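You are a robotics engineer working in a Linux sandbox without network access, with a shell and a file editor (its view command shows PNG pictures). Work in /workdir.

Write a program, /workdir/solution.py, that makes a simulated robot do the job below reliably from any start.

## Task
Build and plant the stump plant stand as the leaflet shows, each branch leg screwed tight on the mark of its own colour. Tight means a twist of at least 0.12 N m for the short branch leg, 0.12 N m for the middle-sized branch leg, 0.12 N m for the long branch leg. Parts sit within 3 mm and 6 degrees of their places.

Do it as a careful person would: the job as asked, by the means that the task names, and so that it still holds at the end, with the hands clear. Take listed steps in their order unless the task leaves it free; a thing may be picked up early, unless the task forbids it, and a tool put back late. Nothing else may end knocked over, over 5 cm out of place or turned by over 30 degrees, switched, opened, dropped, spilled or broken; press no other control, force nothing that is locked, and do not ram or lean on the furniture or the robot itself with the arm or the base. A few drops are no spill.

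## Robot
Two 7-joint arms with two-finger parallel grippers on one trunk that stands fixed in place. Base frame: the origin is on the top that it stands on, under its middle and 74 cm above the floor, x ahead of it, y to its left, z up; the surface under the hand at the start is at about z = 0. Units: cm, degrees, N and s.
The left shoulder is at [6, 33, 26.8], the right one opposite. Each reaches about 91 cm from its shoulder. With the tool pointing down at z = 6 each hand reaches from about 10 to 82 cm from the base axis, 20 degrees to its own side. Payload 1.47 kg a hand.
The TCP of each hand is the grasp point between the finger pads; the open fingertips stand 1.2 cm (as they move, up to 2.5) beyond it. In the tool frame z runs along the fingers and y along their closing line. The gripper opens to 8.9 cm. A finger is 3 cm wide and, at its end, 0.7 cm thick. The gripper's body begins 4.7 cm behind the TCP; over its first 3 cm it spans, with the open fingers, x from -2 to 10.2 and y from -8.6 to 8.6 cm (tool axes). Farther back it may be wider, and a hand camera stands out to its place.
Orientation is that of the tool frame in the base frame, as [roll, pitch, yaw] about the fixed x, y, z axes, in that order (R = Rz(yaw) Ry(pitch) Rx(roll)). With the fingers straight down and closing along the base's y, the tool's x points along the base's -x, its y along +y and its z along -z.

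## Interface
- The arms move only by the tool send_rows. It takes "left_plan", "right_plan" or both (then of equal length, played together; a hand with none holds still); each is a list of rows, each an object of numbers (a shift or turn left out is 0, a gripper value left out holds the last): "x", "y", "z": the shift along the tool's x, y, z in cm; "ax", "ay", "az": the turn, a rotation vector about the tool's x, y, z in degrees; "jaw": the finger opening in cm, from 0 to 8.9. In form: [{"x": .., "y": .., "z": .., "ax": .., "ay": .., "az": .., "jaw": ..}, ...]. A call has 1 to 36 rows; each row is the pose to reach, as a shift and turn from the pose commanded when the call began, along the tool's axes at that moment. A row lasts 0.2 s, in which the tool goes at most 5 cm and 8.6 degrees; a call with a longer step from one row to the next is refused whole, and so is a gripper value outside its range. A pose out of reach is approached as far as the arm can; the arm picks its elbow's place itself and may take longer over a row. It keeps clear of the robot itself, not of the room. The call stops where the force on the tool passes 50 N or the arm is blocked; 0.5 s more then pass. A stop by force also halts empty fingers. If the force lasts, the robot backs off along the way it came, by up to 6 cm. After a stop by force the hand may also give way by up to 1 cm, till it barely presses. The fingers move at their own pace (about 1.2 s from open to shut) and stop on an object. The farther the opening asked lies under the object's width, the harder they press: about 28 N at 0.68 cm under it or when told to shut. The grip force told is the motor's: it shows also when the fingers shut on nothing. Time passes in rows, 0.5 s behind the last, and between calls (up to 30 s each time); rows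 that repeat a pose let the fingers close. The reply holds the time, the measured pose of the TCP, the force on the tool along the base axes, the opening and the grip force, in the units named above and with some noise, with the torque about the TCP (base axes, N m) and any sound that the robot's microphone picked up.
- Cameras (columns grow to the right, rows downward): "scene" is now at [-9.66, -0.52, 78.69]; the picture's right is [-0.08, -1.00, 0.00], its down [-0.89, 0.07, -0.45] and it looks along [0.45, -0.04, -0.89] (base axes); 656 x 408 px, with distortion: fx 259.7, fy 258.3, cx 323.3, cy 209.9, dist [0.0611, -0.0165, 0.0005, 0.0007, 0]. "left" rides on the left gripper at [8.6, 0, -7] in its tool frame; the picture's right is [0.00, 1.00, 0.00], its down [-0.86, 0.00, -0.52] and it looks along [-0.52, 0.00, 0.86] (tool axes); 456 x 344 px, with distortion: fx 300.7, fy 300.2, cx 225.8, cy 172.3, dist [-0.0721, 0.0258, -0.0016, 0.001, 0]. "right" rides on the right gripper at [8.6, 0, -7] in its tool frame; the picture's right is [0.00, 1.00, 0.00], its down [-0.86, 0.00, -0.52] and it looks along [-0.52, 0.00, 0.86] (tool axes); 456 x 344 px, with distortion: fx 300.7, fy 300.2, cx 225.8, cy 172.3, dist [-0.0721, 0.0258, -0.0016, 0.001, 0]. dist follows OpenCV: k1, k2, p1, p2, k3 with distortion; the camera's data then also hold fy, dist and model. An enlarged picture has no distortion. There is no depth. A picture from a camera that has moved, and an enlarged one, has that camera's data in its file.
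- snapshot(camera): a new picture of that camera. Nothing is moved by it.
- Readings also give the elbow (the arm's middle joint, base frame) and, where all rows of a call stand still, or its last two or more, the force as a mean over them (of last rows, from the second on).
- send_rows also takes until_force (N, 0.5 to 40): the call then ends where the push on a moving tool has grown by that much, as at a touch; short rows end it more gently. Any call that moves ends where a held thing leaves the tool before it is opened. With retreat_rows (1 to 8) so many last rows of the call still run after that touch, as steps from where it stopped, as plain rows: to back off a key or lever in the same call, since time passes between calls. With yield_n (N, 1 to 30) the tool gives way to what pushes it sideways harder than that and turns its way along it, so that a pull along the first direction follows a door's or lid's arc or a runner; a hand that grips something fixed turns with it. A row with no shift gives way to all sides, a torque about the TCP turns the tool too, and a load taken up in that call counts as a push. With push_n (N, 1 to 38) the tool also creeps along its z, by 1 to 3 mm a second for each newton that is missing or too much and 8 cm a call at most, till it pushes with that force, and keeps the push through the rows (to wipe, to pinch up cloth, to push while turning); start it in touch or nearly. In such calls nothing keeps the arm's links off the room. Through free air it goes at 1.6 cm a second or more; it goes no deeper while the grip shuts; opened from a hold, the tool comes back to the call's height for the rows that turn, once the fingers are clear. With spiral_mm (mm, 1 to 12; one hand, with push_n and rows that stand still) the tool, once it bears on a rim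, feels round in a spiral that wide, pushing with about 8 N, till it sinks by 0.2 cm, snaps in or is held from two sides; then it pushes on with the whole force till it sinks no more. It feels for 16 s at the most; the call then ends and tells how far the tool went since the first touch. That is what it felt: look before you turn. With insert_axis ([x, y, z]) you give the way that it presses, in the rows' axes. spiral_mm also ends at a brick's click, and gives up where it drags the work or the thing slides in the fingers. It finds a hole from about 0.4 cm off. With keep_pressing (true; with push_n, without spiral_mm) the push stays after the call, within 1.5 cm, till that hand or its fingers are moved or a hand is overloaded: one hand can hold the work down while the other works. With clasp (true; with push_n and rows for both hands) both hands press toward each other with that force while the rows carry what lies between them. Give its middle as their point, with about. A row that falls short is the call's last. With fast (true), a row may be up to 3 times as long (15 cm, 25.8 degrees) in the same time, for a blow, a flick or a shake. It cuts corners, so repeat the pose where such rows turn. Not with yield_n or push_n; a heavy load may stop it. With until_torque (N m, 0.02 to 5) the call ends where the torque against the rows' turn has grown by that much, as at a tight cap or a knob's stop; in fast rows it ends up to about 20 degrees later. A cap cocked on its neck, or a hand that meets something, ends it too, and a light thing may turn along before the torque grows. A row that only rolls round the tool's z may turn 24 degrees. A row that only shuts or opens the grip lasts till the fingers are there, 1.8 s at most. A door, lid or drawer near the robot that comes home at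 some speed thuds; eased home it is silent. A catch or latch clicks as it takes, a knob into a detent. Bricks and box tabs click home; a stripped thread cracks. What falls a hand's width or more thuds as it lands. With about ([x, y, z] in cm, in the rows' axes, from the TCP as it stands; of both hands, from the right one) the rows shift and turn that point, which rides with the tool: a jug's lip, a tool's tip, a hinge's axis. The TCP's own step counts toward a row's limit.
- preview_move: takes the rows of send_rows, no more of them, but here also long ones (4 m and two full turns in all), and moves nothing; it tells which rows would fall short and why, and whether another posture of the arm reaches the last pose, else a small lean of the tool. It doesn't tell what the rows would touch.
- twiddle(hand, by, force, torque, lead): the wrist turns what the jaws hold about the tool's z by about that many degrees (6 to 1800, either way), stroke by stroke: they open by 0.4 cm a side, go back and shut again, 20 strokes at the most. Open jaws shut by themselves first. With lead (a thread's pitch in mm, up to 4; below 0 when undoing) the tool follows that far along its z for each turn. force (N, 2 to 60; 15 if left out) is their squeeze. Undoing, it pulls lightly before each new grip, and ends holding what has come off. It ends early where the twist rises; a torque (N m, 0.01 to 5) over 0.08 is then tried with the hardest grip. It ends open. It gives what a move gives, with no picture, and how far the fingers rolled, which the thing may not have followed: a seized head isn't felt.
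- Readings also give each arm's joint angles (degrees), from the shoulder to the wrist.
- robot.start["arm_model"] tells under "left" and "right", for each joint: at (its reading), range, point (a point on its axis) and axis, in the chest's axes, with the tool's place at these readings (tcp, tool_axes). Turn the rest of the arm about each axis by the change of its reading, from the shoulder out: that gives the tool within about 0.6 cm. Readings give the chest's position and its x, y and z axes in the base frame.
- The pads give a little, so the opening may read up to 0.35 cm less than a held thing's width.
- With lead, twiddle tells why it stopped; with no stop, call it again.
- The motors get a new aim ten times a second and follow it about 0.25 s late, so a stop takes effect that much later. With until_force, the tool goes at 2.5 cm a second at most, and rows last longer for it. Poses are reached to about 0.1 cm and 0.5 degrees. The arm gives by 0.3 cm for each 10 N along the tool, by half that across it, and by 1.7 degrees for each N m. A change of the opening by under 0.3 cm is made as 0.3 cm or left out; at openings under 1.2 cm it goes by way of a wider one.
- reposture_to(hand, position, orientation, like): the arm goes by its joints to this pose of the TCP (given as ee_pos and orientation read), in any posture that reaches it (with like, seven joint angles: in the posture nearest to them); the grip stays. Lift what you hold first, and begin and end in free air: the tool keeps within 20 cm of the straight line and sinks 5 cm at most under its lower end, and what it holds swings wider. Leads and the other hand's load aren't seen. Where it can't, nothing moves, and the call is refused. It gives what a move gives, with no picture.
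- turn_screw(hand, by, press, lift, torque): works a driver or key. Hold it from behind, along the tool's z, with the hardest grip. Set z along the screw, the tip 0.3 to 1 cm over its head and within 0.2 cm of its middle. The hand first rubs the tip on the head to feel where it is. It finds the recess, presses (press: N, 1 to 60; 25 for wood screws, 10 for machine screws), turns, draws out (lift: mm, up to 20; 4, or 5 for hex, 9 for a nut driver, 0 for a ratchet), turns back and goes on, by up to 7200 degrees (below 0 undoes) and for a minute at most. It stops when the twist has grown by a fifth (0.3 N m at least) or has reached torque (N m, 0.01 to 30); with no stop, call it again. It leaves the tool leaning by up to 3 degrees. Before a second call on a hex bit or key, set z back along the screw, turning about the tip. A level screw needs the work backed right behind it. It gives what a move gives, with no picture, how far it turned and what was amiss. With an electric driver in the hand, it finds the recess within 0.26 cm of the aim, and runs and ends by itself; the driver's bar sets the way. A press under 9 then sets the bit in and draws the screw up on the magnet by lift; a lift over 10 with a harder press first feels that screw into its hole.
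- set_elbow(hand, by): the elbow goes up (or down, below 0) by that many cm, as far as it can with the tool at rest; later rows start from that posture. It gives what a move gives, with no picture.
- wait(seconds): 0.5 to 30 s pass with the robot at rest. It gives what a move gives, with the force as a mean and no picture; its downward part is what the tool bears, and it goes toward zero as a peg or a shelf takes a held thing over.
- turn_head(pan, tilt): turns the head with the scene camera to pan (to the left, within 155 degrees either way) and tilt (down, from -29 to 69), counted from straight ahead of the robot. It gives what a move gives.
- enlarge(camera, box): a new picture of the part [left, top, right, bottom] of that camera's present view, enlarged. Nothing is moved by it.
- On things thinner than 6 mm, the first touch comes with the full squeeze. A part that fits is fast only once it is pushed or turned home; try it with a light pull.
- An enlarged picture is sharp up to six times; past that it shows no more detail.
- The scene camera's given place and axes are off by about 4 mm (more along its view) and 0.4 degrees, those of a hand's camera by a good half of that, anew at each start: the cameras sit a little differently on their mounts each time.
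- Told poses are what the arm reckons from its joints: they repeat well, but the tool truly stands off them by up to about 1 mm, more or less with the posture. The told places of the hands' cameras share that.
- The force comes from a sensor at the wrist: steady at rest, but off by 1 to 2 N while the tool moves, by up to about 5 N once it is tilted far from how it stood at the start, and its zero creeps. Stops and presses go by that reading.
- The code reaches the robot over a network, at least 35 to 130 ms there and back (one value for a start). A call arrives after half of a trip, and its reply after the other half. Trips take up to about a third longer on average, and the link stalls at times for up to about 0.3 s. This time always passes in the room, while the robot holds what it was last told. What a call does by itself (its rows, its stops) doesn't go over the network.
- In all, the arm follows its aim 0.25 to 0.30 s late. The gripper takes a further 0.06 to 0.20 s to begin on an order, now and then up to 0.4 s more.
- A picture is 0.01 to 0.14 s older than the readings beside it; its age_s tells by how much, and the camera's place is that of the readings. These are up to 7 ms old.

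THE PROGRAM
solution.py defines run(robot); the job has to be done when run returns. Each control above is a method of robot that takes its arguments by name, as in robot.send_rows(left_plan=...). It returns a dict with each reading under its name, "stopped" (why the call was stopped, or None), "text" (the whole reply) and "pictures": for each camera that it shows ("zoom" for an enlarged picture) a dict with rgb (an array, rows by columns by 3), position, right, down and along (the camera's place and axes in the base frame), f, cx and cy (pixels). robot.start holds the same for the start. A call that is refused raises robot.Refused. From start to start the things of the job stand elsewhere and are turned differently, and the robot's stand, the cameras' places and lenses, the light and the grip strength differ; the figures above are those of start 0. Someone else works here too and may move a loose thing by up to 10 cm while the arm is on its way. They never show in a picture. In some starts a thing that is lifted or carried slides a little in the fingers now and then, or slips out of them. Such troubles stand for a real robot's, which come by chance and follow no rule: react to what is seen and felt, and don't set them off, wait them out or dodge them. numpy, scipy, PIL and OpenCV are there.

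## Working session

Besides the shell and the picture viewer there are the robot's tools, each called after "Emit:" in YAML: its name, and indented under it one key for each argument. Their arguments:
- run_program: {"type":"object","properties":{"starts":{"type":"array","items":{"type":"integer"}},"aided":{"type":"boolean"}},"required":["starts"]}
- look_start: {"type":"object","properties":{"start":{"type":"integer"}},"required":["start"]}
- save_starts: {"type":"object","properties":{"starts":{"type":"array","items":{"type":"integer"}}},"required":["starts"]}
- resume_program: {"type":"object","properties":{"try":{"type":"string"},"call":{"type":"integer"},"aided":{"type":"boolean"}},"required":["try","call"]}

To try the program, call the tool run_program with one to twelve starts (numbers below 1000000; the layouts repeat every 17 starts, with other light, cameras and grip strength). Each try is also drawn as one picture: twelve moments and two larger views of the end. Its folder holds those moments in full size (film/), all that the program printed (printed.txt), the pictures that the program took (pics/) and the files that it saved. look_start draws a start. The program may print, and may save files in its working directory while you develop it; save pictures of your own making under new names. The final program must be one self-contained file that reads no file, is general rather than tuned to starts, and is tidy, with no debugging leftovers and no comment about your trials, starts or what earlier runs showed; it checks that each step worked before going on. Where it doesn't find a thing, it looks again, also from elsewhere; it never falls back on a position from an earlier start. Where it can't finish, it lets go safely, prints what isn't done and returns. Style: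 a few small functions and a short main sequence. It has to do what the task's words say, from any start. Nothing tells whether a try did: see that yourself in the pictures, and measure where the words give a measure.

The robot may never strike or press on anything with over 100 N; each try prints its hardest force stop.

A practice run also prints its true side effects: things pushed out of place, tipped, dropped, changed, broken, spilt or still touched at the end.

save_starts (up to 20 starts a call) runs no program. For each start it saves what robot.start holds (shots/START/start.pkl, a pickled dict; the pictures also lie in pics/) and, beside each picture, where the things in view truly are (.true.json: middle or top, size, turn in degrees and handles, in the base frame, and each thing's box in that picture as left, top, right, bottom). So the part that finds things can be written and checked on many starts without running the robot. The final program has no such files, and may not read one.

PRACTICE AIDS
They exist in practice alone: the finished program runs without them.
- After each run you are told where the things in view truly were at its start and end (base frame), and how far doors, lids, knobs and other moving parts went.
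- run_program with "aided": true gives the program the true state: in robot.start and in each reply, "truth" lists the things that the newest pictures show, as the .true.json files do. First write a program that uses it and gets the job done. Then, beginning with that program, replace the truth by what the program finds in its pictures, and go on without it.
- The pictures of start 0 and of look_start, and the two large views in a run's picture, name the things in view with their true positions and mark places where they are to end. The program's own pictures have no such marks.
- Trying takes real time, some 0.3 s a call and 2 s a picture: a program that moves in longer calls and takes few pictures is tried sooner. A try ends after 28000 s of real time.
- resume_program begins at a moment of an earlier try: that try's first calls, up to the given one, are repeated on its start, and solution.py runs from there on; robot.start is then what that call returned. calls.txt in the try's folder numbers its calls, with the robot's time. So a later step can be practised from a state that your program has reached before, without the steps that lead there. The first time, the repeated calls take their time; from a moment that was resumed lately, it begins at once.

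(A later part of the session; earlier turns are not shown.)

```bash
cd /workdir; cat src/e_scene.py
```

```text
# ---------------------------------------------------------------- what is where

# The kinds that a patch of each colour may belong to, and about how wide that patch is.
PATCHES = [
    ('wood', 3, ['stump', 'strip', 'slice']), ('red', 2, ['orange pot']), ('blue', 2, ['blue pot']),
    ('yellow', 2, ['yellow pot']), ('purple', 1.4, ['rosette']), ('green', 1.4, ['barrel cactus']),
    ('teal', 1.4, ['column cactus']), ('bark', 1.2, ['long leg', 'middle leg', 'short leg']), ('grey', 2.4, ['saucer'])]
STOCK = {kind: 3 if kind in ('slice', 'saucer') else 1 for _, _, kinds in PATCHES for kind in kinds}
# The leans at which a kind may rest, and the yaws that look different while it stands.
LEANS = {'slice': [0, 90], 'saucer': [0, 180], 'rosette': [0, 85], 'barrel cactus': [0, 85], 'column cactus': [0, 80, 99],
         'orange pot': [0, 180, 76], 'blue pot': [0, 180, 76], 'yellow pot': [0, 180, 76],
         'long leg': [0, 90], 'middle leg': [0, 90], 'short leg': [0, 90]}
YAWS = {'stump': range(0, 360, 15), 'strip': range(0, 180, 15), 'slice': range(0, 180, 20)}
LIKELY, CERTAIN = 0.3, 0.5


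def aslant(thing):
    """Whether a thing's axis is off the vertical."""
    return 8 < lean(thing.pose) < 172


def resting(thing, spot, leaning, yaw):
    """The thing with its middle over a spot and its lowest point at that spot's height."""
    thing = thing.at(spin(yaw) @ frame(turn=(leaning, 0, 0)))
    return thing.at(frame(spot - (*thing.middle()[:2], thing.points()[:, 2].min())) @ thing.pose)


def best_match(things, picture, reach):
    score, pose = max((match(thing, picture, reach) for thing in things), key=lambda found: found[0])
    return score, things[0].at(pose)


def track(thing, picture, reach, others=()):
    """The thing where it shows near its pose, with a trust that colours and edges both have to earn."""
    _, thing = best_match([thing], picture, reach)
    angles = (-14, -7, 0, 7, 14) if aslant(thing) or thing.kind in YAWS else (0,)
    score, thing = best_match([thing.turned((0, 0, angle)) for angle in angles], picture, 0.6)
    found = fit(thing, others, [picture], (0.3, 0.3, 0, 0, 0, 4 * (len(angles) > 1)))
    thing.pose, thing.trust, thing.error = found.pose, score * found.share, picture.error(thing.middle())
    return thing


def propped(thing, picture, others):
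    """The thing in the pose that shows best if it may lean any way."""
    found = []
    for angle in range(0, 360, 60):
        guess = track(thing.turned(placed(spin(angle), (20, 0, 0))), picture, 1)
        for reach in (0.7, 0.35):
            guess.pose = fit(guess, others, [picture], (0.5, 0.5, 0.7, 8, 8, 8), reach=reach).pose
        found.append(track(guess, picture, 0.2, others))
    return max(found, key=lambda thing: thing.trust + min(thing.points()[:, 2].min() + 0.4, 0))


def hole_shade(thing, picture):
    """How bright the darkest spot in the middle of a slice's upper face is against the wood round it."""
    face = placed(thing.pose, (0, 0, 1 + np.sign(thing.pose[2, 2])))
    pixel, scale = picture.project(face), picture.scale(face)
    shade = cv2.GaussianBlur(picture.rgb.mean(2), (0, 0), 0.2 * scale)
    grid = np.mgrid[-1:1.1:0.2, -1:1.1:0.2].reshape(2, -1).T * scale
    return picture.read(shade, pixel + 0.5 * grid).min() / (np.median(picture.read(shade, pixel + 1.3 * grid)) + 1)


def patches(picture, colour, width, region):
    """Yields the middles of a colour's patches in a region, which the caller may shrink meanwhile."""
    width = int(width * picture.scale(picture.at_height(picture.size / 2, 0))) + 1
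    for _ in range(16):
        heat = cv2.blur(cv2.blur(picture.odds[colour] * picture.open * region, (width, width)), (width, width))
        _, peak, _, pixel = cv2.minMaxLoc(heat)
        if peak < 0.35:
            return
        yield np.array(pixel)
        cv2.circle(region, pixel, width, 0, -1)


def table_outline(pictures):
    """The pose of the table top's middle and its half sizes."""
    points = []
    for picture in pictures:
        green = cv2.blur(picture.odds['table'] * picture.open, (5, 5)) > 0.5
        _, labels, stats, _ = cv2.connectedComponentsWithStats(cv2.morphologyEx(
            green.astype(np.uint8), cv2.MORPH_OPEN, np.ones((7, 7))))
        points.append(picture.at_height(np.argwhere(labels == 1 + stats[1:, 4].argmax())[:, ::-1], 0))
    centre, size, yaw = cv2.minAreaRect(np.vstack(points)[:, :2].astype(np.float32))
    return frame((*centre, 0), (0, 0, yaw)), np.array(size) / 2


def find_leaflet(picture, region):
    """The leaflet, placed so that its front covers the most paper and the least else."""
    paper = cv2.morphologyEx(picture.odds['grey'], cv2.MORPH_CLOSE, np.ones((9, 9)))
    worth = (paper - 0.5) * picture.open
    pixel = np.array(cv2.minMaxLoc(cv2.blur(worth * region, (45, 45)))[3])
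    spot, front = picture.at_height(pixel, 13), Thing('leaflet', np.eye(4)).lofts()[0][[0, -1], 4::8]
    front = front.reshape(-1, 3)

    def loss(place):
        return -(worth * picture.area(placed(frame((*place[:2], 0), (0, 0, place[2])), front))).sum()

    away = heading(spot - picture.pose[:3, 3]) - 90
    starts = [np.r_[placed(spin(yaw), (0, 2, 0))[:2] + spot[:2], yaw] for yaw in away + np.arange(-90, 91, 45)]
    best = min((minimize(loss, start, method='Nelder-Mead',
                         options={'initial_simplex': start + np.diag([6, 6, 15, 0])[:, :3], 'xatol': 0.3, 'fatol': 20})
                for start in starts), key=lambda result: result.fun)
    leaflet = Thing('leaflet', frame((*best.x[:2], 0), (0, 0, best.x[2])))
    return leaflet.at(fit(leaflet, [], [picture], (1, 1, 0, 0, 0, 3), reach=1.5).pose)


class Scene:
    """The table, the furniture, the loose things and the stand, as last seen."""

    def __init__(self):
        self.furniture, self.loose = [Thing('post', np.eye(4))], []
        self.table, self.half = frame((28, 0, 0)), np.array([18, 25])
        self.stump, self.mounted, self.tight = None, {}, set()
        self.unseen, self.focus, self.lost = np.zeros((0, 3)), None, set()

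    def furnish(self, pictures):
        """Find the table and the leaflet, and keep the room beyond the table's end and back out of bounds."""
        table, half = table_outline(pictures)
        self.table, self.half = table, half
        leaflet = find_leaflet(pictures[-1], pictures[-1].area(self.corners(6)))
        quarters = round(heading((inv(table) @ leaflet.pose)[:, 0]) / 90)
        self.table, self.half = table @ spin(90 * quarters), np.roll(half, quarters)
        self.furniture += [leaflet, Thing('wall', self.table @ frame((-self.half[0], 0, 0))),
                           Thing('bench', self.table @ frame((0, self.half[1], 0)))]

    def corners(self, height, inset=0):
        return placed(self.table, np.array(list(itertools.product((-1, 1), (-1, 1), (0, 1)))) * (*self.half - inset, height))

    def inland(self, points):
        """How far points are from the table's edge."""
        return (self.half - np.abs(placed(inv(self.table), points)[..., :2])).min(-1)

    def built(self):
        """The stump and the parts on it, each with its pose in the base frame."""
        return [self.stump, *(part.at(self.stump.pose @ part.pose) for part in self.mounted.values())] if self.stump else []

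    def stand(self, but=None):
        """The stump and the parts on it as one thing."""
        stand = self.stump.at(self.stump.pose)
        for place in self.mounted.keys() - {but}:
            stand.join(self.mounted[place].at(stand.pose @ self.mounted[place].pose))
        return stand

    def things(self, but=None):
        return [thing for thing in self.loose if thing is not but] + self.built()

    def missing(self, kind):
        return sum(thing.kind == kind for thing in self.things()) < STOCK[kind]

    def spots(self, step, inset):
        """A grid of spots on the table."""
        spots = placed(self.table, np.mgrid[-100:100:step, -100:100:step, :1].reshape(3, -1).T)
        return spots[self.inland(spots) > inset]

    def lose(self, thing):
        """Note that a thing is no longer where it was, and that the table round there wants another look."""
        spots = self.spots(3, 2)
        self.loose = [other for other in self.loose if other is not thing]
        self.focus = thing.middle() * (1, 1, 0)
        self.unseen = np.vstack([self.unseen, spots[norm(spots - self.focus, axis=1) < 14]])
        self.lost.add(thing.kind)

    def table_colour(self, picture):
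        """The middle colour of the table where it should be bare, or None if too little of it shows."""
        pixels = np.mgrid[4:picture.size[0]:8, 4:picture.size[1]:8].reshape(2, -1).T
        bare = picture.open.copy()
        for thing in self.things():
            bare[picture.area(thing.points()) > 0] = False
        pixels = pixels[picture.read(bare, pixels) & (self.inland(picture.at_height(pixels, 0)) > 1)]
        return np.median(picture.rgb[pixels[:, 1], pixels[:, 0]], 0) if len(pixels) > 100 else None

    def review(self, picture):
        """Follow the known loose things that a picture shows, and forget those in whose place it shows bare table."""
        for thing in list(self.loose):
            part = picture.near(thing, 0)
            if part.read(part.open, part.project(thing.points())).mean() > 0.7:
                seen = track(thing, picture, 1.5)
                if seen.trust > max(LIKELY, min(thing.trust, CERTAIN) - 0.1):
                    thing.follow(seen)
                elif part.odds['table'][draw([thing], part)[0] > 0].mean() > 0.55 or thing.trust < CERTAIN:
                    self.lose(thing)

    def tick_off(self, picture):
        """Strike the spots of the table that a picture shows in full from those still to be looked at."""
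        shown = cv2.erode(picture.open.astype(np.uint8), np.ones((25, 25)), borderValue=0)
        for part in self.built():
            shown[picture.area(part.points()) > 0] = 0
        self.unseen = self.unseen[(picture.read(shown, picture.project(self.unseen)) == 0)
                                  | (picture.scale(self.unseen) < 5)]

    def floors(self, picture, pixel, above):
        """The heights of what could bear a thing whose middle shows at a pixel and is so far above its lowest point."""
        heights = [0]
        for base in self.things():
            floor = base.pose[2, 3] + base.floor
            spot = placed(inv(base.pose), [(*picture.at_height(pixel, floor + above)[:2], floor)])
            if lean(base.pose) < 8 and base.floor < 6 and base.solids[0].distance(spot)[0] < 0.01:
                heights.append(floor)
        return heights

    def credit(self, thing):
        """The trust in a thing, less for an unusual pose and for one inside something else."""
        unusual = 0.04 * (lean(thing.pose) > 8 and 'leg' not in thing.kind) + 0.04 * (thing.points()[:, 2].min() > 0.5)
        foot = np.array([[[*thing.middle()[:2], thing.points()[:, 2].min() + 0.5, 0]]])
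        solid = [other for other in self.things() if other.kind in YAWS and other.kind != thing.kind]
        return thing.trust - unusual - 0.15 * (gaps(foot, solid)[0] < -0.3)

    def recognise(self, kind, picture, pixel):
        """The resting thing of a kind that best explains a patch of the picture."""
        model, found = Thing(kind, np.eye(4)), []
        for leaning in LEANS.get(kind, [0]):
            above = resting(model, np.zeros(3), leaning, 0).middle()[2]
            for floor in self.floors(picture, pixel, above) if kind in LEANS else [0]:
                spot = picture.at_height(pixel, floor + above) - (0, 0, above)
                yaws = range(0, 360, 20) if leaning % 180 else YAWS.get(kind, [0])
                score, thing = best_match([resting(model, spot, leaning, yaw) for yaw in yaws], picture,
                                          0.7 * model.radius())
                found.append(track(thing, picture, 1) if score > LIKELY / 2 else thing)
        return max(found, key=self.credit)

    def scrutinise(self, thing, picture):
        """How a thing that is not among the known ones really lies, from a close picture of where it should be."""
        others = [other for other in self.things() if apart(other.pose, thing.pose) < 18]
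        guesses = thing, self.recognise(thing.kind, picture, picture.project(thing.middle()))
        seen = max((track(guess, picture, 1.5, others) for guess in guesses), key=self.credit)
        if thing.kind in self.lost and gaps(seen.shell()[None], others + self.furniture)[0] < 0.6:
            leaning = propped(seen, picture, others)
            seen = leaning if leaning.trust > seen.trust + 0.06 else seen
        if thing.kind == 'slice' and (hole_shade(seen, picture) < 0.6) == (lean(seen.pose) < 90):
            seen.pose = seen.turned(180 * seen.pose[:3, 0]).pose
        return seen

    def discover(self, picture):
        """Take in the things that a picture shows and that are not known yet."""
        for colour, width, kinds in PATCHES:
            region = picture.area(self.corners(0, 2.5) if colour == 'bark' else self.corners(5, 2))
            wanted = any(kind in self.lost and self.missing(kind) for kind in kinds)
            for thing in self.things():
                explain(region, picture, thing, colour, wanted)
            for pixel in patches(picture, colour, width, region):
                thing = max((self.recognise(kind, picture, pixel) for kind in kinds), key=self.credit)
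                if self.admit(thing):
                    explain(region, picture, thing, colour, wanted)

    def admit(self, thing):
        """Add a thing if it is trusted enough, which takes more when its kind is complete."""
        rivals = [other.trust for other in self.loose if other.kind == thing.kind]
        enough = LIKELY if self.missing(thing.kind) else min([0.57, *rivals]) + 0.05
        taken = any(norm(thing.middle() - other.middle()) < 1.2 for other in self.things())
        if thing.trust < enough or taken or self.inland(thing.middle()) < 1 or thing.kind == 'stump' and self.stump:
            return False
        if thing.kind == 'stump':
            self.stump = thing
        else:
            self.loose.append(thing)
        return True


def explain(region, picture, thing, colour, sparingly):
    """Take what a thing covers out of a region: only what has the colour, or all but wood on which things may lie."""
    if placed(inv(picture.pose), thing.middle())[2] > 3:
        bands, colours = draw([thing], picture)
        covered = (colours == colour) if sparingly else (colours != 'wood') | (colour == 'wood') | (thing.kind == 'slice')
        rim = int(0.8 * picture.scale(thing.middle())) | 1
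        region[cv2.dilate((covered[bands] & (bands > 0)).astype(np.uint8), np.ones((rim, rim))) > 0] = 0
```

```bash
cd /workdir; cat src/f_robot.py
```

```text
# ---------------------------------------------------------------- the robot

ROW = ('x', 'y', 'z', 'ax', 'ay', 'az')
FIXED_BALLS, HAND_BALLS = 7, len(ARM_BALLS)
Plan = namedtuple('Plan', 'cost hand joints poses width')


class Cell:
    """The robot in its scene, and its cameras."""

    def __init__(self, robot):
        self.robot, self.readings, self.scene = robot, dict(robot.start), Scene()
        self.hands = [Hand(self, side) for side in ('left', 'right')]
        self.table_colours = {}

    def call(self, control, **arguments):
        reply = getattr(self.robot, control)(**arguments)
        self.readings.update(reply)
        return reply

    def shoot(self, camera, box=(0, 0, 1, 1)):
        """An undistorted picture of a part of the camera's view, given in fractions of its sides."""
        height, width, _ = self.robot.start['pictures'][camera]['rgb'].shape
        box = np.multiply(box, (width, height, width, height))
        return self.call('enlarge', camera=camera, box=box.tolist())['pictures']['zoom']

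    def develop(self, camera, data, mount=np.eye(4)):
        """The picture with the robot and the furniture left out and its colours sorted."""
        picture, clusters = Picture(data, mount), [skin(pair, 0.8) for pair in POLE_BALLS.reshape(-1, 2, 4)]
        for hand in self.hands:
            clusters += hand.clusters(hand.side == camera)
        for thing in self.scene.furniture[:2]:
            for points in thing.lofts():
                clusters += [np.roll(points[row:row + 2], -side, 1)[:, :3].reshape(-1, 3)
                             for row in range(len(points) - 1) for side in range(0, SIDES, 2)]
        picture.hide(clusters)
        colour = self.scene.table_colour(picture)
        if colour is not None:
            self.table_colours[camera] = colour
        picture.sort_colours(self.table_colours.get(camera, np.median(picture.rgb, (0, 1))))
        return picture

    def overview(self, pan):
        self.call('turn_head', pan=pan, tilt=63)
        return self.develop('scene', self.shoot('scene'))

    def close_overview(self):
        """The head's view, with the parts of it that hold the table enlarged."""
        whole = self.shoot('scene')
        picture = Picture(whole)
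        spots = picture.project(self.scene.unseen) / picture.size
        boxes = [np.array([x, y, x + 0.35, y + 0.35]) for x in (0, 0.325, 0.65) for y in (0, 0.325, 0.65)]
        tiles = [self.shoot('scene', box) for box in boxes if ((spots > box[:2]) & (spots < box[2:])).all(1).sum() > 8]
        return self.develop('scene', stitch(whole, tiles, 3))


class Hand:
    """One arm: its readings, its moves, and the plans that keep it clear of everything."""

    def __init__(self, cell, side):
        self.cell, self.scene, self.side, self.arm = cell, cell.scene, side, Arm(cell.robot.start, side)
        self.camera = inv(self.pose) @ Picture(cell.robot.start['pictures'][side]).pose
        self.mount, self.calibrated, self.parked = np.eye(4), False, False
        self.held, self.held_width = None, 0

    def reading(self, name):
        return np.array(self.cell.readings[f'{self.side}_{name}'], float)

    @property
    def pose(self):
        turn = Rotation.from_euler('xyz', self.reading('orientation'), degrees=True)
        return frame(self.reading('ee_pos'), turn.as_rotvec(degrees=True))

    @property
    def joints(self):
        return self.reading('joint angles')

    @property
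    def width(self):
        return float(self.reading('grip_width'))

    @property
    def other(self):
        return next(hand for hand in self.cell.hands if hand is not self)

    def load(self):
        """The held thing with its pose in the base frame."""
        return self.held.at(self.pose @ self.held.pose)

    def balls(self):
        return self.arm.balls(self.joints[None], self.width)[0]

    def clusters(self, own_camera):
        """Clusters of points whose hulls cover the arm in a picture."""
        balls = self.balls()
        if not own_camera:
            return [skin(pair, 0.8) for pair in np.stack([balls[:-1], balls[1:]], 1)]
        fingers = carried(self.pose[None], finger_balls(self.width)).reshape(2, -1, 4)
        return ([skin(balls[k:k + 2], 0.5) for k in range(HAND_BALLS - 6)]
                + [skin(part, 0.1) for finger in fingers for part in (finger[:13], finger[10:15], finger[14:])])

    def look(self):
        return self.cell.develop(self.side, self.cell.shoot(self.side), self.mount)

    def act(self, control, **arguments):
        """Make one call that moves the arm; tells whether it ended at a touch or twist that was asked for."""
        self.parked = False
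        stop = self.cell.call(control, **arguments)['stopped'] or ''
        if self.held and ('left the tool' in stop or self.width < self.held_width - 1):
            thing, self.held = self.load(), None
            self.scene.lose(thing)
            raise Setback(f'the {thing.kind} slipped out of the fingers')
        if stop and 'asked' not in stop:
            raise Setback(stop)
        return bool(stop)

    def send(self, rows, **options):
        return self.act('send_rows', **{self.side + '_plan': rows}, **options)

    def move(self, goal, step=4, jaw=None, **options):
        """Go straight to a pose; tells whether a touch ended the move."""
        shift = twist(inv(self.pose) @ goal)
        count = int(max(norm(shift[:3]) / step, norm(shift[3:]) / 8)) + 1
        rows = [dict(zip(ROW, (shift * k / count).tolist()), **({} if jaw is None else {'jaw': jaw}))
                for k in range(1, count + 1)]
        return self.send(rows[:36], **options) or count > 36 and self.move(goal, step, jaw, **options)

    def centre(self, goal):
        """Go to a pose and take out what the joints' friction leaves over."""
        for _ in range(3):
            self.move(goal, 2)
            if apart(self.pose, goal) < 0.04:
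                return

    def grip(self, width):
        self.send([{'jaw': width}])

    def let_go(self):
        self.held = None
        self.grip(min(self.width + PLAY, OPEN))

    def clearance(self, joints, width, things, working=False):
        """The least gap to anything for each posture; while working, fingers and load may come down to the table."""
        balls = self.arm.balls(joints, width)
        balls[:, :HAND_BALLS, 3] += 0.8
        lowest = (balls[..., 2] - balls[..., 3])[:, FIXED_BALLS:HAND_BALLS + len(BODY_BALLS) if working else None].min(1)
        own = ball_gaps(balls[:, HAND_BALLS - 6:], balls[:, :FIXED_BALLS + 5])
        balls = balls[:, FIXED_BALLS:]
        if self.held and not working:
            load = carried(self.arm.poses(joints), self.held.shell())
            balls, lowest = np.concatenate([balls, load], 1), np.minimum(lowest, load[..., 2].min(1))
        others = ball_gaps(balls, np.vstack([self.other.balls()[:FIXED_BALLS + 7 if self.other.parked else None],
                                             POLE_BALLS]))
        return np.min([lowest, own, others, gaps(balls, things + self.scene.furniture)], 0)

    def plan(self, approaches, costs, width, things, least=0.15):
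        """The cheapest of several approaches, each a row of poses from a free hover down to the work, or None."""
        approaches, costs = np.tile(approaches, (4, 1, 1, 1)), np.tile(np.broadcast_to(costs, len(approaches)), 4)
        work = approaches[:len(costs) // 4, -1]
        present = np.tile(self.joints, (len(work), 1))
        joints = np.vstack([self.arm.guesses(work, wrist) for wrist in (0, 150, -150)] + [present])
        alive, gap = np.arange(len(costs)), np.full(len(costs), 4.0)
        for stage in reversed(range(approaches.shape[1])):
            joints, reached = self.arm.postures(approaches[alive, stage], joints)
            alive, joints = alive[reached], joints[reached]
            if len(alive):
                found = self.clearance(joints, width, things, working=stage > 0) - 0.6 * (stage == 0)
                gap[alive] = np.minimum(gap[alive], found)
                alive, joints = alive[found > least], joints[found > least]
            if not len(alive):
                return None
        strain = (1 - np.minimum(joints - self.arm.low, self.arm.high - joints) / 15).clip(0).sum(1)
        costs = (costs[alive] + 2 / (0.3 + gap[alive].clip(0)) + strain + np.abs(joints[:, [2, 4]]).sum(1) / 100
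                 + np.abs(joints - self.joints) @ (1, 1, 1, 1, 1, 1, 0.5) / 400)
        best = costs.argmin()
        return Plan(costs[best], self, joints[best], approaches[alive[best]], width)

    def detours(self, joints):
        """Postures higher up from which the arm swings more freely."""
        raised, reached = self.arm.postures(np.array([lifted(self.arm.poses(joints[None])[0], by) for by in (9, 20)]),
                                            [joints] * 2)
        upright = [np.r_[joints[0] + joints[2], -12, 0, elbow, 0, elbow - 10, joints[6]] for elbow in (100, 50)]
        return [[]] + [[via] for via in [*raised[reached], *upright]] + [[via, upright[1]] for via in raised[reached]]

    def route(self, goal):
        """A short chain of postures to a goal that stays well clear, and over the table with a load; else the clearest."""
        things = self.scene.things()
        ends = self.clearance(np.array([self.joints, goal]), self.width, things).min() - 0.1

        @functools.cache
        def gap(start, end):
            path = np.linspace(start, end, int(np.abs(np.subtract(end, start)) @ (4, 4, 3, 3, 2, 2, 1) / 16) + 3)
            offshore = self.held and self.scene.inland(self.arm.poses(path)[:, :3, 3]).min() < 0
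            return min(self.clearance(path, self.width, things).min(), 0.5 if offshore else 1.5, ends)

        def least_gap(chain):
            return min(gap(tuple(start), tuple(end)) for start, end in zip(chain, chain[1:]))

        vias = np.random.default_rng(0).normal((self.joints + goal) / 2, (25, 20, 25, 25, 40, 30, 70), (60, 7))
        chains = [np.array([self.joints, *out, *back[::-1], goal])
                  for out in self.detours(self.joints) for back in self.detours(goal)]
        chains.sort(key=lambda chain: np.abs(np.diff(chain[:, :6], axis=0)).sum() + 30 * len(chain))
        chains += [np.array([self.joints, via, goal]) for via in vias.clip(self.arm.low, self.arm.high)]
        best = next((chain for chain in chains if least_gap(chain) >= min(1.5, ends)), None)
        best = max(chains, key=least_gap) if best is None else best
        if least_gap(best) < min(0.2, ends):
            raise Setback(f'the {self.side} arm has no clear way')
        return best

    def swing(self, start, end):
        """Go from one posture to the next by the joints, or along the same path in rows if that is refused."""
        pose = self.arm.poses(end[None])[0]
        angles = Rotation.from_matrix(pose[:3, :3]).as_euler('xyz', degrees=True)
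        try:
            self.act('reposture_to', hand=self.side, position=pose[:3, 3].tolist(), orientation=angles.tolist(),
                     like=end.tolist())
        except self.cell.robot.Refused:
            for pose in self.arm.poses(np.linspace(start, end, 4)[1:]):
                self.move(pose)

    def follow(self, goal):
        chain = self.route(np.array(goal, float))
        for start, end in zip(chain, chain[1:]):
            stages = np.linspace(start, end, int(np.abs(end - start)[:6].max() / 60) + 2)
            for stage, onward in zip(stages, stages[1:]):
                self.swing(stage, onward)

    def park(self):
        if not self.parked:
            self.follow(np.r_[PARKED, self.joints[6]])
            self.parked = True

    def travel(self, plan):
        self.other.park()
        self.follow(plan.joints)
        if norm(twist(inv(self.pose) @ plan.poses[0]) / (1, 1, 1, 4, 4, 4)) > 0.6:
            self.move(plan.poses[0])

    def plan_view(self, target, distance, yaws, tilts):
        """A plan that puts a point in the middle of the hand's picture with nothing in between."""
        aim = frame(-placed(self.camera, (0, 0, distance)))
        poses = np.array([hand_pose(target, yaw, tilt) @ aim for yaw in yaws for tilt in tilts])
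        sight = carried(poses @ self.camera, np.linspace((0, 0, 5, 1), (0, 0, distance - 3, 1), 12))
        posts = np.vstack([hand.balls()[:FIXED_BALLS] for hand in self.cell.hands] + [POLE_BALLS])
        free = np.minimum(gaps(sight, self.scene.furniture), ball_gaps(sight, posts)).clip(None, 4)
        costs = np.where(free > 0, 4 - free, 50) + 2 * (gaps(sight[:, :-1], self.scene.things()) < 0)
        return self.plan(poses[:, None], costs, self.width, self.scene.things(), least=1.5)
```

```bash
cd /workdir; cat src/g_task.py | head -330
```

```text
# ---------------------------------------------------------------- looking for things

def cheapest(plans):
    return min(filter(None, plans), key=lambda plan: plan.cost + 1.5 * plan.hand.parked, default=None)


def take_in(scene, picture):
    scene.review(picture)
    scene.discover(picture)
    scene.tick_off(picture)


def locate_stand(scene, picture, others=(), but=None):
    """Bring the stand's pose up to date from a picture; raises if it does not show there."""
    stand = scene.stand(but)
    for reach, angles in ((0.2, [0]), (2, [-8, 0, 8]), (12, range(-45, 46, 15))):
        score, seen = best_match([stand.turned((0, 0, angle)) for angle in angles], picture, reach)
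        if reach > 2:
            score, seen = best_match([seen.turned((0, 0, angle)) for angle in (-6, 0, 6)], picture, 1.5)
        found = fit(seen, others, [picture], (0.3, 0.3, 0, 0, 0, 3), reach=0.5)
        if found.share > 0.55 and score > LIKELY:
            seen = scene.stump.at(found.pose)
            seen.error = picture.error(stand.middle())
            return scene.stump.follow(seen)
    raise Setback('the stand is not where it was')


def survey(cell):
    """Look over the whole table with the head, the arms out of the way."""
    scene = cell.scene
    for hand in cell.hands:
        hand.park()
    doubted, scene.unseen = scene.unseen, scene.spots(3, 2)
    picture = cell.close_overview()
    if scene.stump:
        with contextlib.suppress(Setback):
            locate_stand(scene, picture)
    take_in(scene, picture)
    scene.unseen = np.unique(np.vstack([doubted, scene.unseen]), axis=0)


def peer(cell):
    """Look with a hand at the part of the table that is most worth a look; False once all has been seen."""
    scene = cell.scene
    if not len(scene.unseen):
        return False
    focus = scene.focus
    if focus is None:
        focus = np.median([thing.middle() for thing in scene.things() + scene.furniture[:1]], 0)
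    nearby = (norm(scene.unseen[:, None] - scene.unseen, axis=2) < 9).sum(1)
    under = np.min([norm(scene.unseen - hand.arm.base, axis=1) for hand in cell.hands] + [norm(scene.unseen, axis=1)], 0)
    spot = scene.unseen[np.argmax(np.sqrt(nearby) - norm(scene.unseen - focus, axis=1) / 7 - 9 * (under < 8))]
    scene.unseen = scene.unseen[norm(scene.unseen - spot, axis=1) > 5]
    plan = cheapest(hand.plan_view(spot, 42, range(0, 360, 30), (-25, 0, 20)) for hand in cell.hands)
    if plan and plan.cost < 50:
        plan.hand.travel(plan)
        take_in(scene, plan.hand.look())
    return True


def search(cell, kind):
    """Look further and further, and if need be all over the table, until a thing of a kind shows well."""
    scene = cell.scene

    def trust():
        return max((thing.trust for thing in scene.loose if thing.kind == kind), default=0)

    for looks in range(60):
        if trust() > max(LIKELY, CERTAIN - looks / 25):
            return
        if not peer(cell):
            survey(cell)
            scene.unseen = scene.spots(3, 2)
    raise Setback(f'the {kind} is nowhere to be seen')


def get_bearings(cell):
    scene = cell.scene
    for hand in cell.hands:
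        hand.move(lifted(hand.pose, max(0, 40 - hand.pose[2, 3])))
    for hand in cell.hands:
        hand.park()
    scene.furnish([cell.overview(pan) for pan in (50, -60, -8)])
    survey(cell)
    for looks in range(40):
        if not scene.stump or looks < 4 and any(map(scene.missing, STOCK)):
            peer(cell)
    if not scene.stump:
        raise Setback('the stump is nowhere to be seen')


def calibrate(hand):
    """Find how the camera sits on the hand, from views of the stand from several sides."""
    scene, pictures = hand.scene, []
    top = max(part.middle()[2] for part in scene.built())
    for turn, distance in zip(range(0, 360, 90), (32, 22, 28, 22)):
        target = placed(scene.stump.pose, (0, 0, top / 2 + 3))
        plan = hand.plan_view(target, distance + top / 2, turn + np.arange(-30, 31, 15), (-15, 0))
        if plan and plan.cost < 50:
            hand.travel(plan)
            pictures.append(hand.look())
            locate_stand(scene, pictures[-1])
    if len(pictures) > 1:
        found = fit(scene.stand(), [], pictures, (1, 1, 0, 0, 0, 3, 0.2, 0.2, 0.3, 0.2, 0.2, 0.2), reach=0.8)
        if found.share < 0.5:
            raise Setback('the views of the stand disagree')
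        scene.stump.pose, hand.mount = found.pose, hand.mount @ found.mount
        for picture in pictures:
            picture.pose = picture.pose @ found.mount
            take_in(scene, picture)
    hand.calibrated = True


def examine(hand, thing):
    """Look closely at a loose thing and its neighbours; raises if it does not lie there as expected."""
    scene, picture, leaning = hand.scene, hand.look(), lean(thing.pose)
    scene.loose.remove(thing)
    scene.review(picture)
    seen = scene.scrutinise(thing, picture)
    thing.pose, thing.trust, thing.error = seen.pose, seen.trust, seen.error
    if seen.trust > LIKELY:
        scene.loose.append(thing)
    else:
        scene.lose(thing)
    scene.discover(picture)
    if seen.trust <= LIKELY or abs(lean(thing.pose) - leaning) > 8:
        raise Changed(f'the {thing.kind} does not lie as it seemed to')


# ---------------------------------------------------------------- picking up and setting down

# How a kind is held: the height of the grip on its axis, how far the fingertips reach past that and its width there;
# and the leans at which it may be let go of, best first. Flat things that lean less than a right angle drop upright.
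Grip = namedtuple('Grip', 'height depth width leans')
FLAT, POT, PLANT, LEG = (0, 50, 62, 72, 180), (0, 76, 95, 180), (0, 85), (0, 90)
GRIPS = {'short leg': Grip(2, 1, 2.2, LEG), 'middle leg': Grip(3.6, 1, 2.2, LEG), 'long leg': Grip(6, 1, 2.2, LEG),
         'slice': Grip(1.1, 0.7, 5.8, FLAT), 'saucer': Grip(1.1, 0.6, 5.1, FLAT), 'orange pot': Grip(3.5, 1.1, 4.75, POT),
         'blue pot': Grip(3.5, 1.1, 4.75, POT), 'yellow pot': Grip(3.5, 1.1, 4.75, POT),
         'rosette': Grip(4.5, 0.6, 3.7, PLANT), 'barrel cactus': Grip(4.8, 0.8, 3.4, PLANT),
         'column cactus': Grip(5.6, 1, 2.1, PLANT)}
PLAY, NARROW_PLAY = 1.5, 0.6
TILTS = (0, -20, 20, -33, 33, -50, 50)
AROUND = range(0, 360, 15)


def grasp_pose(thing, yaw, tilt, shallower=0):
    """The tool's pose for holding a thing, with the fingers' corners clear of what it lies on and of its foot."""
    grip, tip = GRIPS[thing.kind], fingertip(GRIPS[thing.kind].width)
    across = placed(spin(-yaw), thing.pose[:3, 1])
    bank = (heading(across[1:]) + 90) % 180 - 90 if thing.kind == 'slice' else 0
    pose = hand_pose(placed(thing.pose, (0, 0, grip.height)), yaw, tilt, bank)
    pose = pose @ frame((-np.clip(tilt / 35, -1, 1) * 0.9, 0, grip.depth - tip))
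    corners = list(itertools.product((-1.55, 1.55), (-grip.width / 2 - 1.4, grip.width / 2 + 1.4), [tip]))
    for up in [np.array([0, 0, 1])] + [thing.pose[:3, 2]] * int(45 < lean(thing.pose) < 135):
        pose = frame(up * max(0, (thing.points() @ up).min() + 0.3 - (placed(pose, corners) @ up).min())) @ pose
    return lifted(pose, shallower)


def grasp_yaws(thing):
    if thing.kind == 'slice':
        return heading(thing.pose[:, 1]) + np.array([90, 270])
    return heading(thing.pose[:, 2]) + np.array([0, 180]) if aslant(thing) else np.array(AROUND)


def from_above(pose, back=0, height=7):
    """The way down to a pose, from a hover that stands back so that the camera sees ahead of the fingers."""
    ahead = pose[:3, 0] * (1, 1, 0)
    return [frame(-back * ahead / norm(ahead)) @ lifted(pose, height), lifted(pose, height / 2), pose]


def plan_grasp(hand, thing, yaws, tilt):
    """A grasp with well opened fingers or, where there is no room for that, with a narrow and shallow one."""
    for play, shallower, cost in ((PLAY, 0, 0), (NARROW_PLAY, 0.4, 4)):
        approaches = [from_above(grasp_pose(thing, yaw, tilt, shallower)) for yaw in yaws]
        plan = hand.plan(np.array(approaches), cost + abs(tilt) / 20, GRIPS[thing.kind].width + play,
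                         hand.scene.things(but=thing), least=0.15 - 0.15 * min(thing.setbacks, 3) * (play < PLAY))
        if plan:
            return plan
    return None


def plan_placing(hand, held, goals, costs=0):
    """A plan that brings a thing, held like this, down on one of the goals."""
    approaches = [from_above(goal @ inv(held.pose), back=3) for goal in goals]
    return hand.plan(np.array(approaches), costs, GRIPS[held.kind].width + PLAY, hand.scene.things())


def free_spots(scene, near, takers):
    """Bare spots that one of the takers reaches well, those near a point and with the most room first."""
    spots = scene.spots(4, 11)
    spots = spots[np.any([np.abs(norm(spots - hand.arm.base, axis=1) - 49) < 18 for hand in takers], 0)]
    room = gaps(np.c_[spots + (0, 0, 2), np.full(len(spots), 8)][:, None], scene.things() + scene.furniture) + 8
    room = np.min([room, *(norm(spots - hand.arm.base, axis=1) - 12 for hand in takers[0].cell.hands),
                   norm(spots[:, None] - scene.unseen, axis=2).min(1, initial=99) + 6.5], 0)
    order = np.argsort(norm(spots - near, axis=1) - 5 * room)
    return spots[order[room[order] > 6]]


def plan_setting_down(hand, held, spots):
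    """A plan that puts a held thing on one of the first spots, as upright as the grasp allows."""
    upright = heading(-held.pose[2::-2, 2])
    for rank, leaning in enumerate(GRIPS[held.kind].leans):
        thing = held.at(hand_pose((0, 0, 0), 0, upright - np.sign(upright) * leaning) @ held.pose)
        posture = frame(-np.array([*thing.middle()[:2], thing.points()[:, 2].min()])) @ thing.pose
        body = carried((posture @ inv(held.pose))[None], BODY_BALLS)[0]
        for first in range(0, min(len(spots), 60), 20) if (body[:, 2] - body[:, 3]).min() > 0.15 else ():
            goals = [frame(spot, (0, 0, yaw)) @ posture for spot in spots[first:first + 20] for yaw in range(0, 360, 40)]
            plan = plan_placing(hand, held, goals, np.arange(len(goals)) // 9 / 12 + 8 * rank + abs(upright) / 30)
            if plan:
                return plan
    return None


def plan_relay(cell, thing, takers):
    """The grasp by either hand after which a thing can best be put down where one of the takers can lift it."""
    spots, yaws, best = free_spots(cell.scene, thing.middle(), takers), grasp_yaws(thing), None
    grasps = [plan_grasp(hand, thing, some, tilt) for hand in cell.hands for tilt in TILTS
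              for some in (yaws[:, None] if len(yaws) == 2 else [yaws])]
    for plan in sorted(filter(None, grasps), key=lambda plan: plan.cost):
        if not best or plan.cost + 2 < best.cost:
            onward = plan_setting_down(plan.hand, thing.at(inv(plan.poses[-1]) @ thing.pose), spots)
            best = cheapest([best, onward and plan._replace(cost=plan.cost + onward.cost)])
    return best


def pick_up(thing, plan):
    hand, grip = plan.hand, GRIPS[thing.kind]
    hand.travel(plan)
    examine(hand, thing)
    tilt, yaw = heading(-plan.poses[-1][2, 2::-2]), heading(plan.poses[-1][:, 1]) + 90
    yaws = [other for other in grasp_yaws(thing) if abs((other - yaw + 180) % 360 - 180) < 25]
    plan = yaws and plan_grasp(hand, thing, yaws, tilt)
    if not plan or apart(plan.poses[0], hand.pose) > 3 or np.abs(plan.joints - hand.joints).max() > 40:
        raise Changed(f'the {thing.kind} needs another grasp')
    hand.move(plan.poses[0], jaw=plan.width)
    hand.grip(plan.width)
    if hand.move(plan.poses[-1], 0.5, until_force=5) and hand.pose[2, 3] > plan.poses[-1][2, 3] + 0.4:
        raise Setback(f'the fingers met something on the way to the {thing.kind}')
    hand.centre(lifted(plan.poses[-1], max(0, hand.pose[2, 3] - plan.poses[-1][2, 3] - 0.1)))
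    held = inv(hand.pose) @ thing.pose
    hand.grip(0)
    if abs(hand.width - grip.width) > 1.2:
        raise Setback(f'the fingers missed the {thing.kind}')
    hand.scene.loose.remove(thing)
    hand.held, hand.held_width = thing.at(frame((0, -placed(held, (0, 0, grip.height))[1], 0)) @ held), hand.width
    hand.move(lifted(hand.pose, 7), 2.5)


def check_load(hand, picture):
    """Bring the pose of the held thing up to date, as it may have slid in the fingers."""
    found = fit(hand.load(), [], [picture], (0.04, 0.02, 0.5, 0, 2, 0), hand.pose, 0.6)
    if found.share > 0.4:
        hand.held.pose = inv(hand.pose) @ found.pose


def touch_down(hand, work, above):
    """Lower the held thing until it bears; gives its height over where it belongs."""
    hand.move(lifted(work, max(above + 1, hand.pose[2, 3] - work[2, 3] - 2)))
    if not hand.move(lifted(work, above), 0.4, until_force=4):
        hand.centre(lifted(work, above))
        hand.move(lifted(work, -1.2), 0.12, until_force=2.5)
    return hand.pose[2, 3] - work[2, 3]


def release(hand):
    """Open the fingers and draw them up and away; gives the thing as it was left."""
    thing = hand.load()
    thing.trust, thing.error = 0.6, 0.3
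    hand.let_go()
    hand.scene.loose.append(thing)
    hand.move(lifted(hand.pose, 7), 2.5)
    return thing


def set_down(hand, takers):
    """Put the held thing on a bare spot of the table, upright or on the way to that."""
    plan = plan_setting_down(hand, hand.held, free_spots(hand.scene, hand.pose[:3, 3], takers))
    if not plan:
        raise Setback(f'there is no room to put the {hand.held.kind} down')
    goal = plan.poses[-1] @ hand.held.pose
    hand.travel(plan)
    check_load(hand, hand.look())
    if touch_down(hand, goal @ inv(hand.held.pose), 0.7) > 2.5:
        raise Setback(f'the {hand.held.kind} met something on the way down')
    thing = release(hand)
    thing.pose = goal
    if aslant(thing):
        hand.scene.lose(thing)


def plan_shove(hand, thing, towards):
    """A plan for pushing a thing a little way into the open with shut fingers."""
    others, middle, approaches, costs = hand.scene.things(but=thing), thing.middle(), [], []
    height = (middle[2] if aslant(thing) else thing.points()[:, 2].min() + 0.5) + fingertip(0)
    for angle, side in itertools.product(range(0, 360, 30), (90, 270)):
        way = spin(angle)[:3, 0]
        start = hand_pose((*(middle + way * (((thing.points() - middle) @ way).min() - 2))[:2], height), angle + side)
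        approaches.append([lifted(start, 7), start, frame(4.5 * way) @ start])
        room = gaps(thing.shell()[None] + (*4 * way, 0), others + hand.scene.furniture)[0]
        costs.append(norm(middle + 4 * way - towards) / 2 - 2 * room + 50 * (hand.scene.inland(middle + 4 * way) < 5))
    return hand.plan(np.array(approaches), costs, 0, others)


def shove(cell, thing, takers):
    towards = [*free_spots(cell.scene, thing.middle(), takers), cell.scene.table[:3, 3]][0]
    plan = cheapest(plan_shove(hand, thing, towards) for hand in cell.hands)
    if not plan:
        raise Setback(f'no hand can get at the {thing.kind}')
    hand = plan.hand
    hand.travel(plan)
    hand.grip(0)
    if not hand.move(plan.poses[1], 0.5, until_force=5):
        hand.move(plan.poses[2], 0.5, until_force=7)
    cell.scene.lose(thing)
    hand.move(lifted(hand.pose, 7), 2.5)
    hand.grip(OPEN / 2)


def choose(cell, thing, takers):
    """What to lift next so as to get a thing, how, and whether it can go straight to the stand."""
    if lean(thing.pose) < 8:
        plan = cheapest(plan_grasp(hand, thing, grasp_yaws(thing), 0) for hand in takers)
        if plan:
            return thing, plan, True
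    for other in sorted(cell.scene.loose, key=lambda other: norm(other.middle() - thing.middle())):
        plan = other.kind in GRIPS and norm(other.middle() - thing.middle()) < 12 and plan_relay(cell, other, takers)
        if plan:
            return other, plan, False
```

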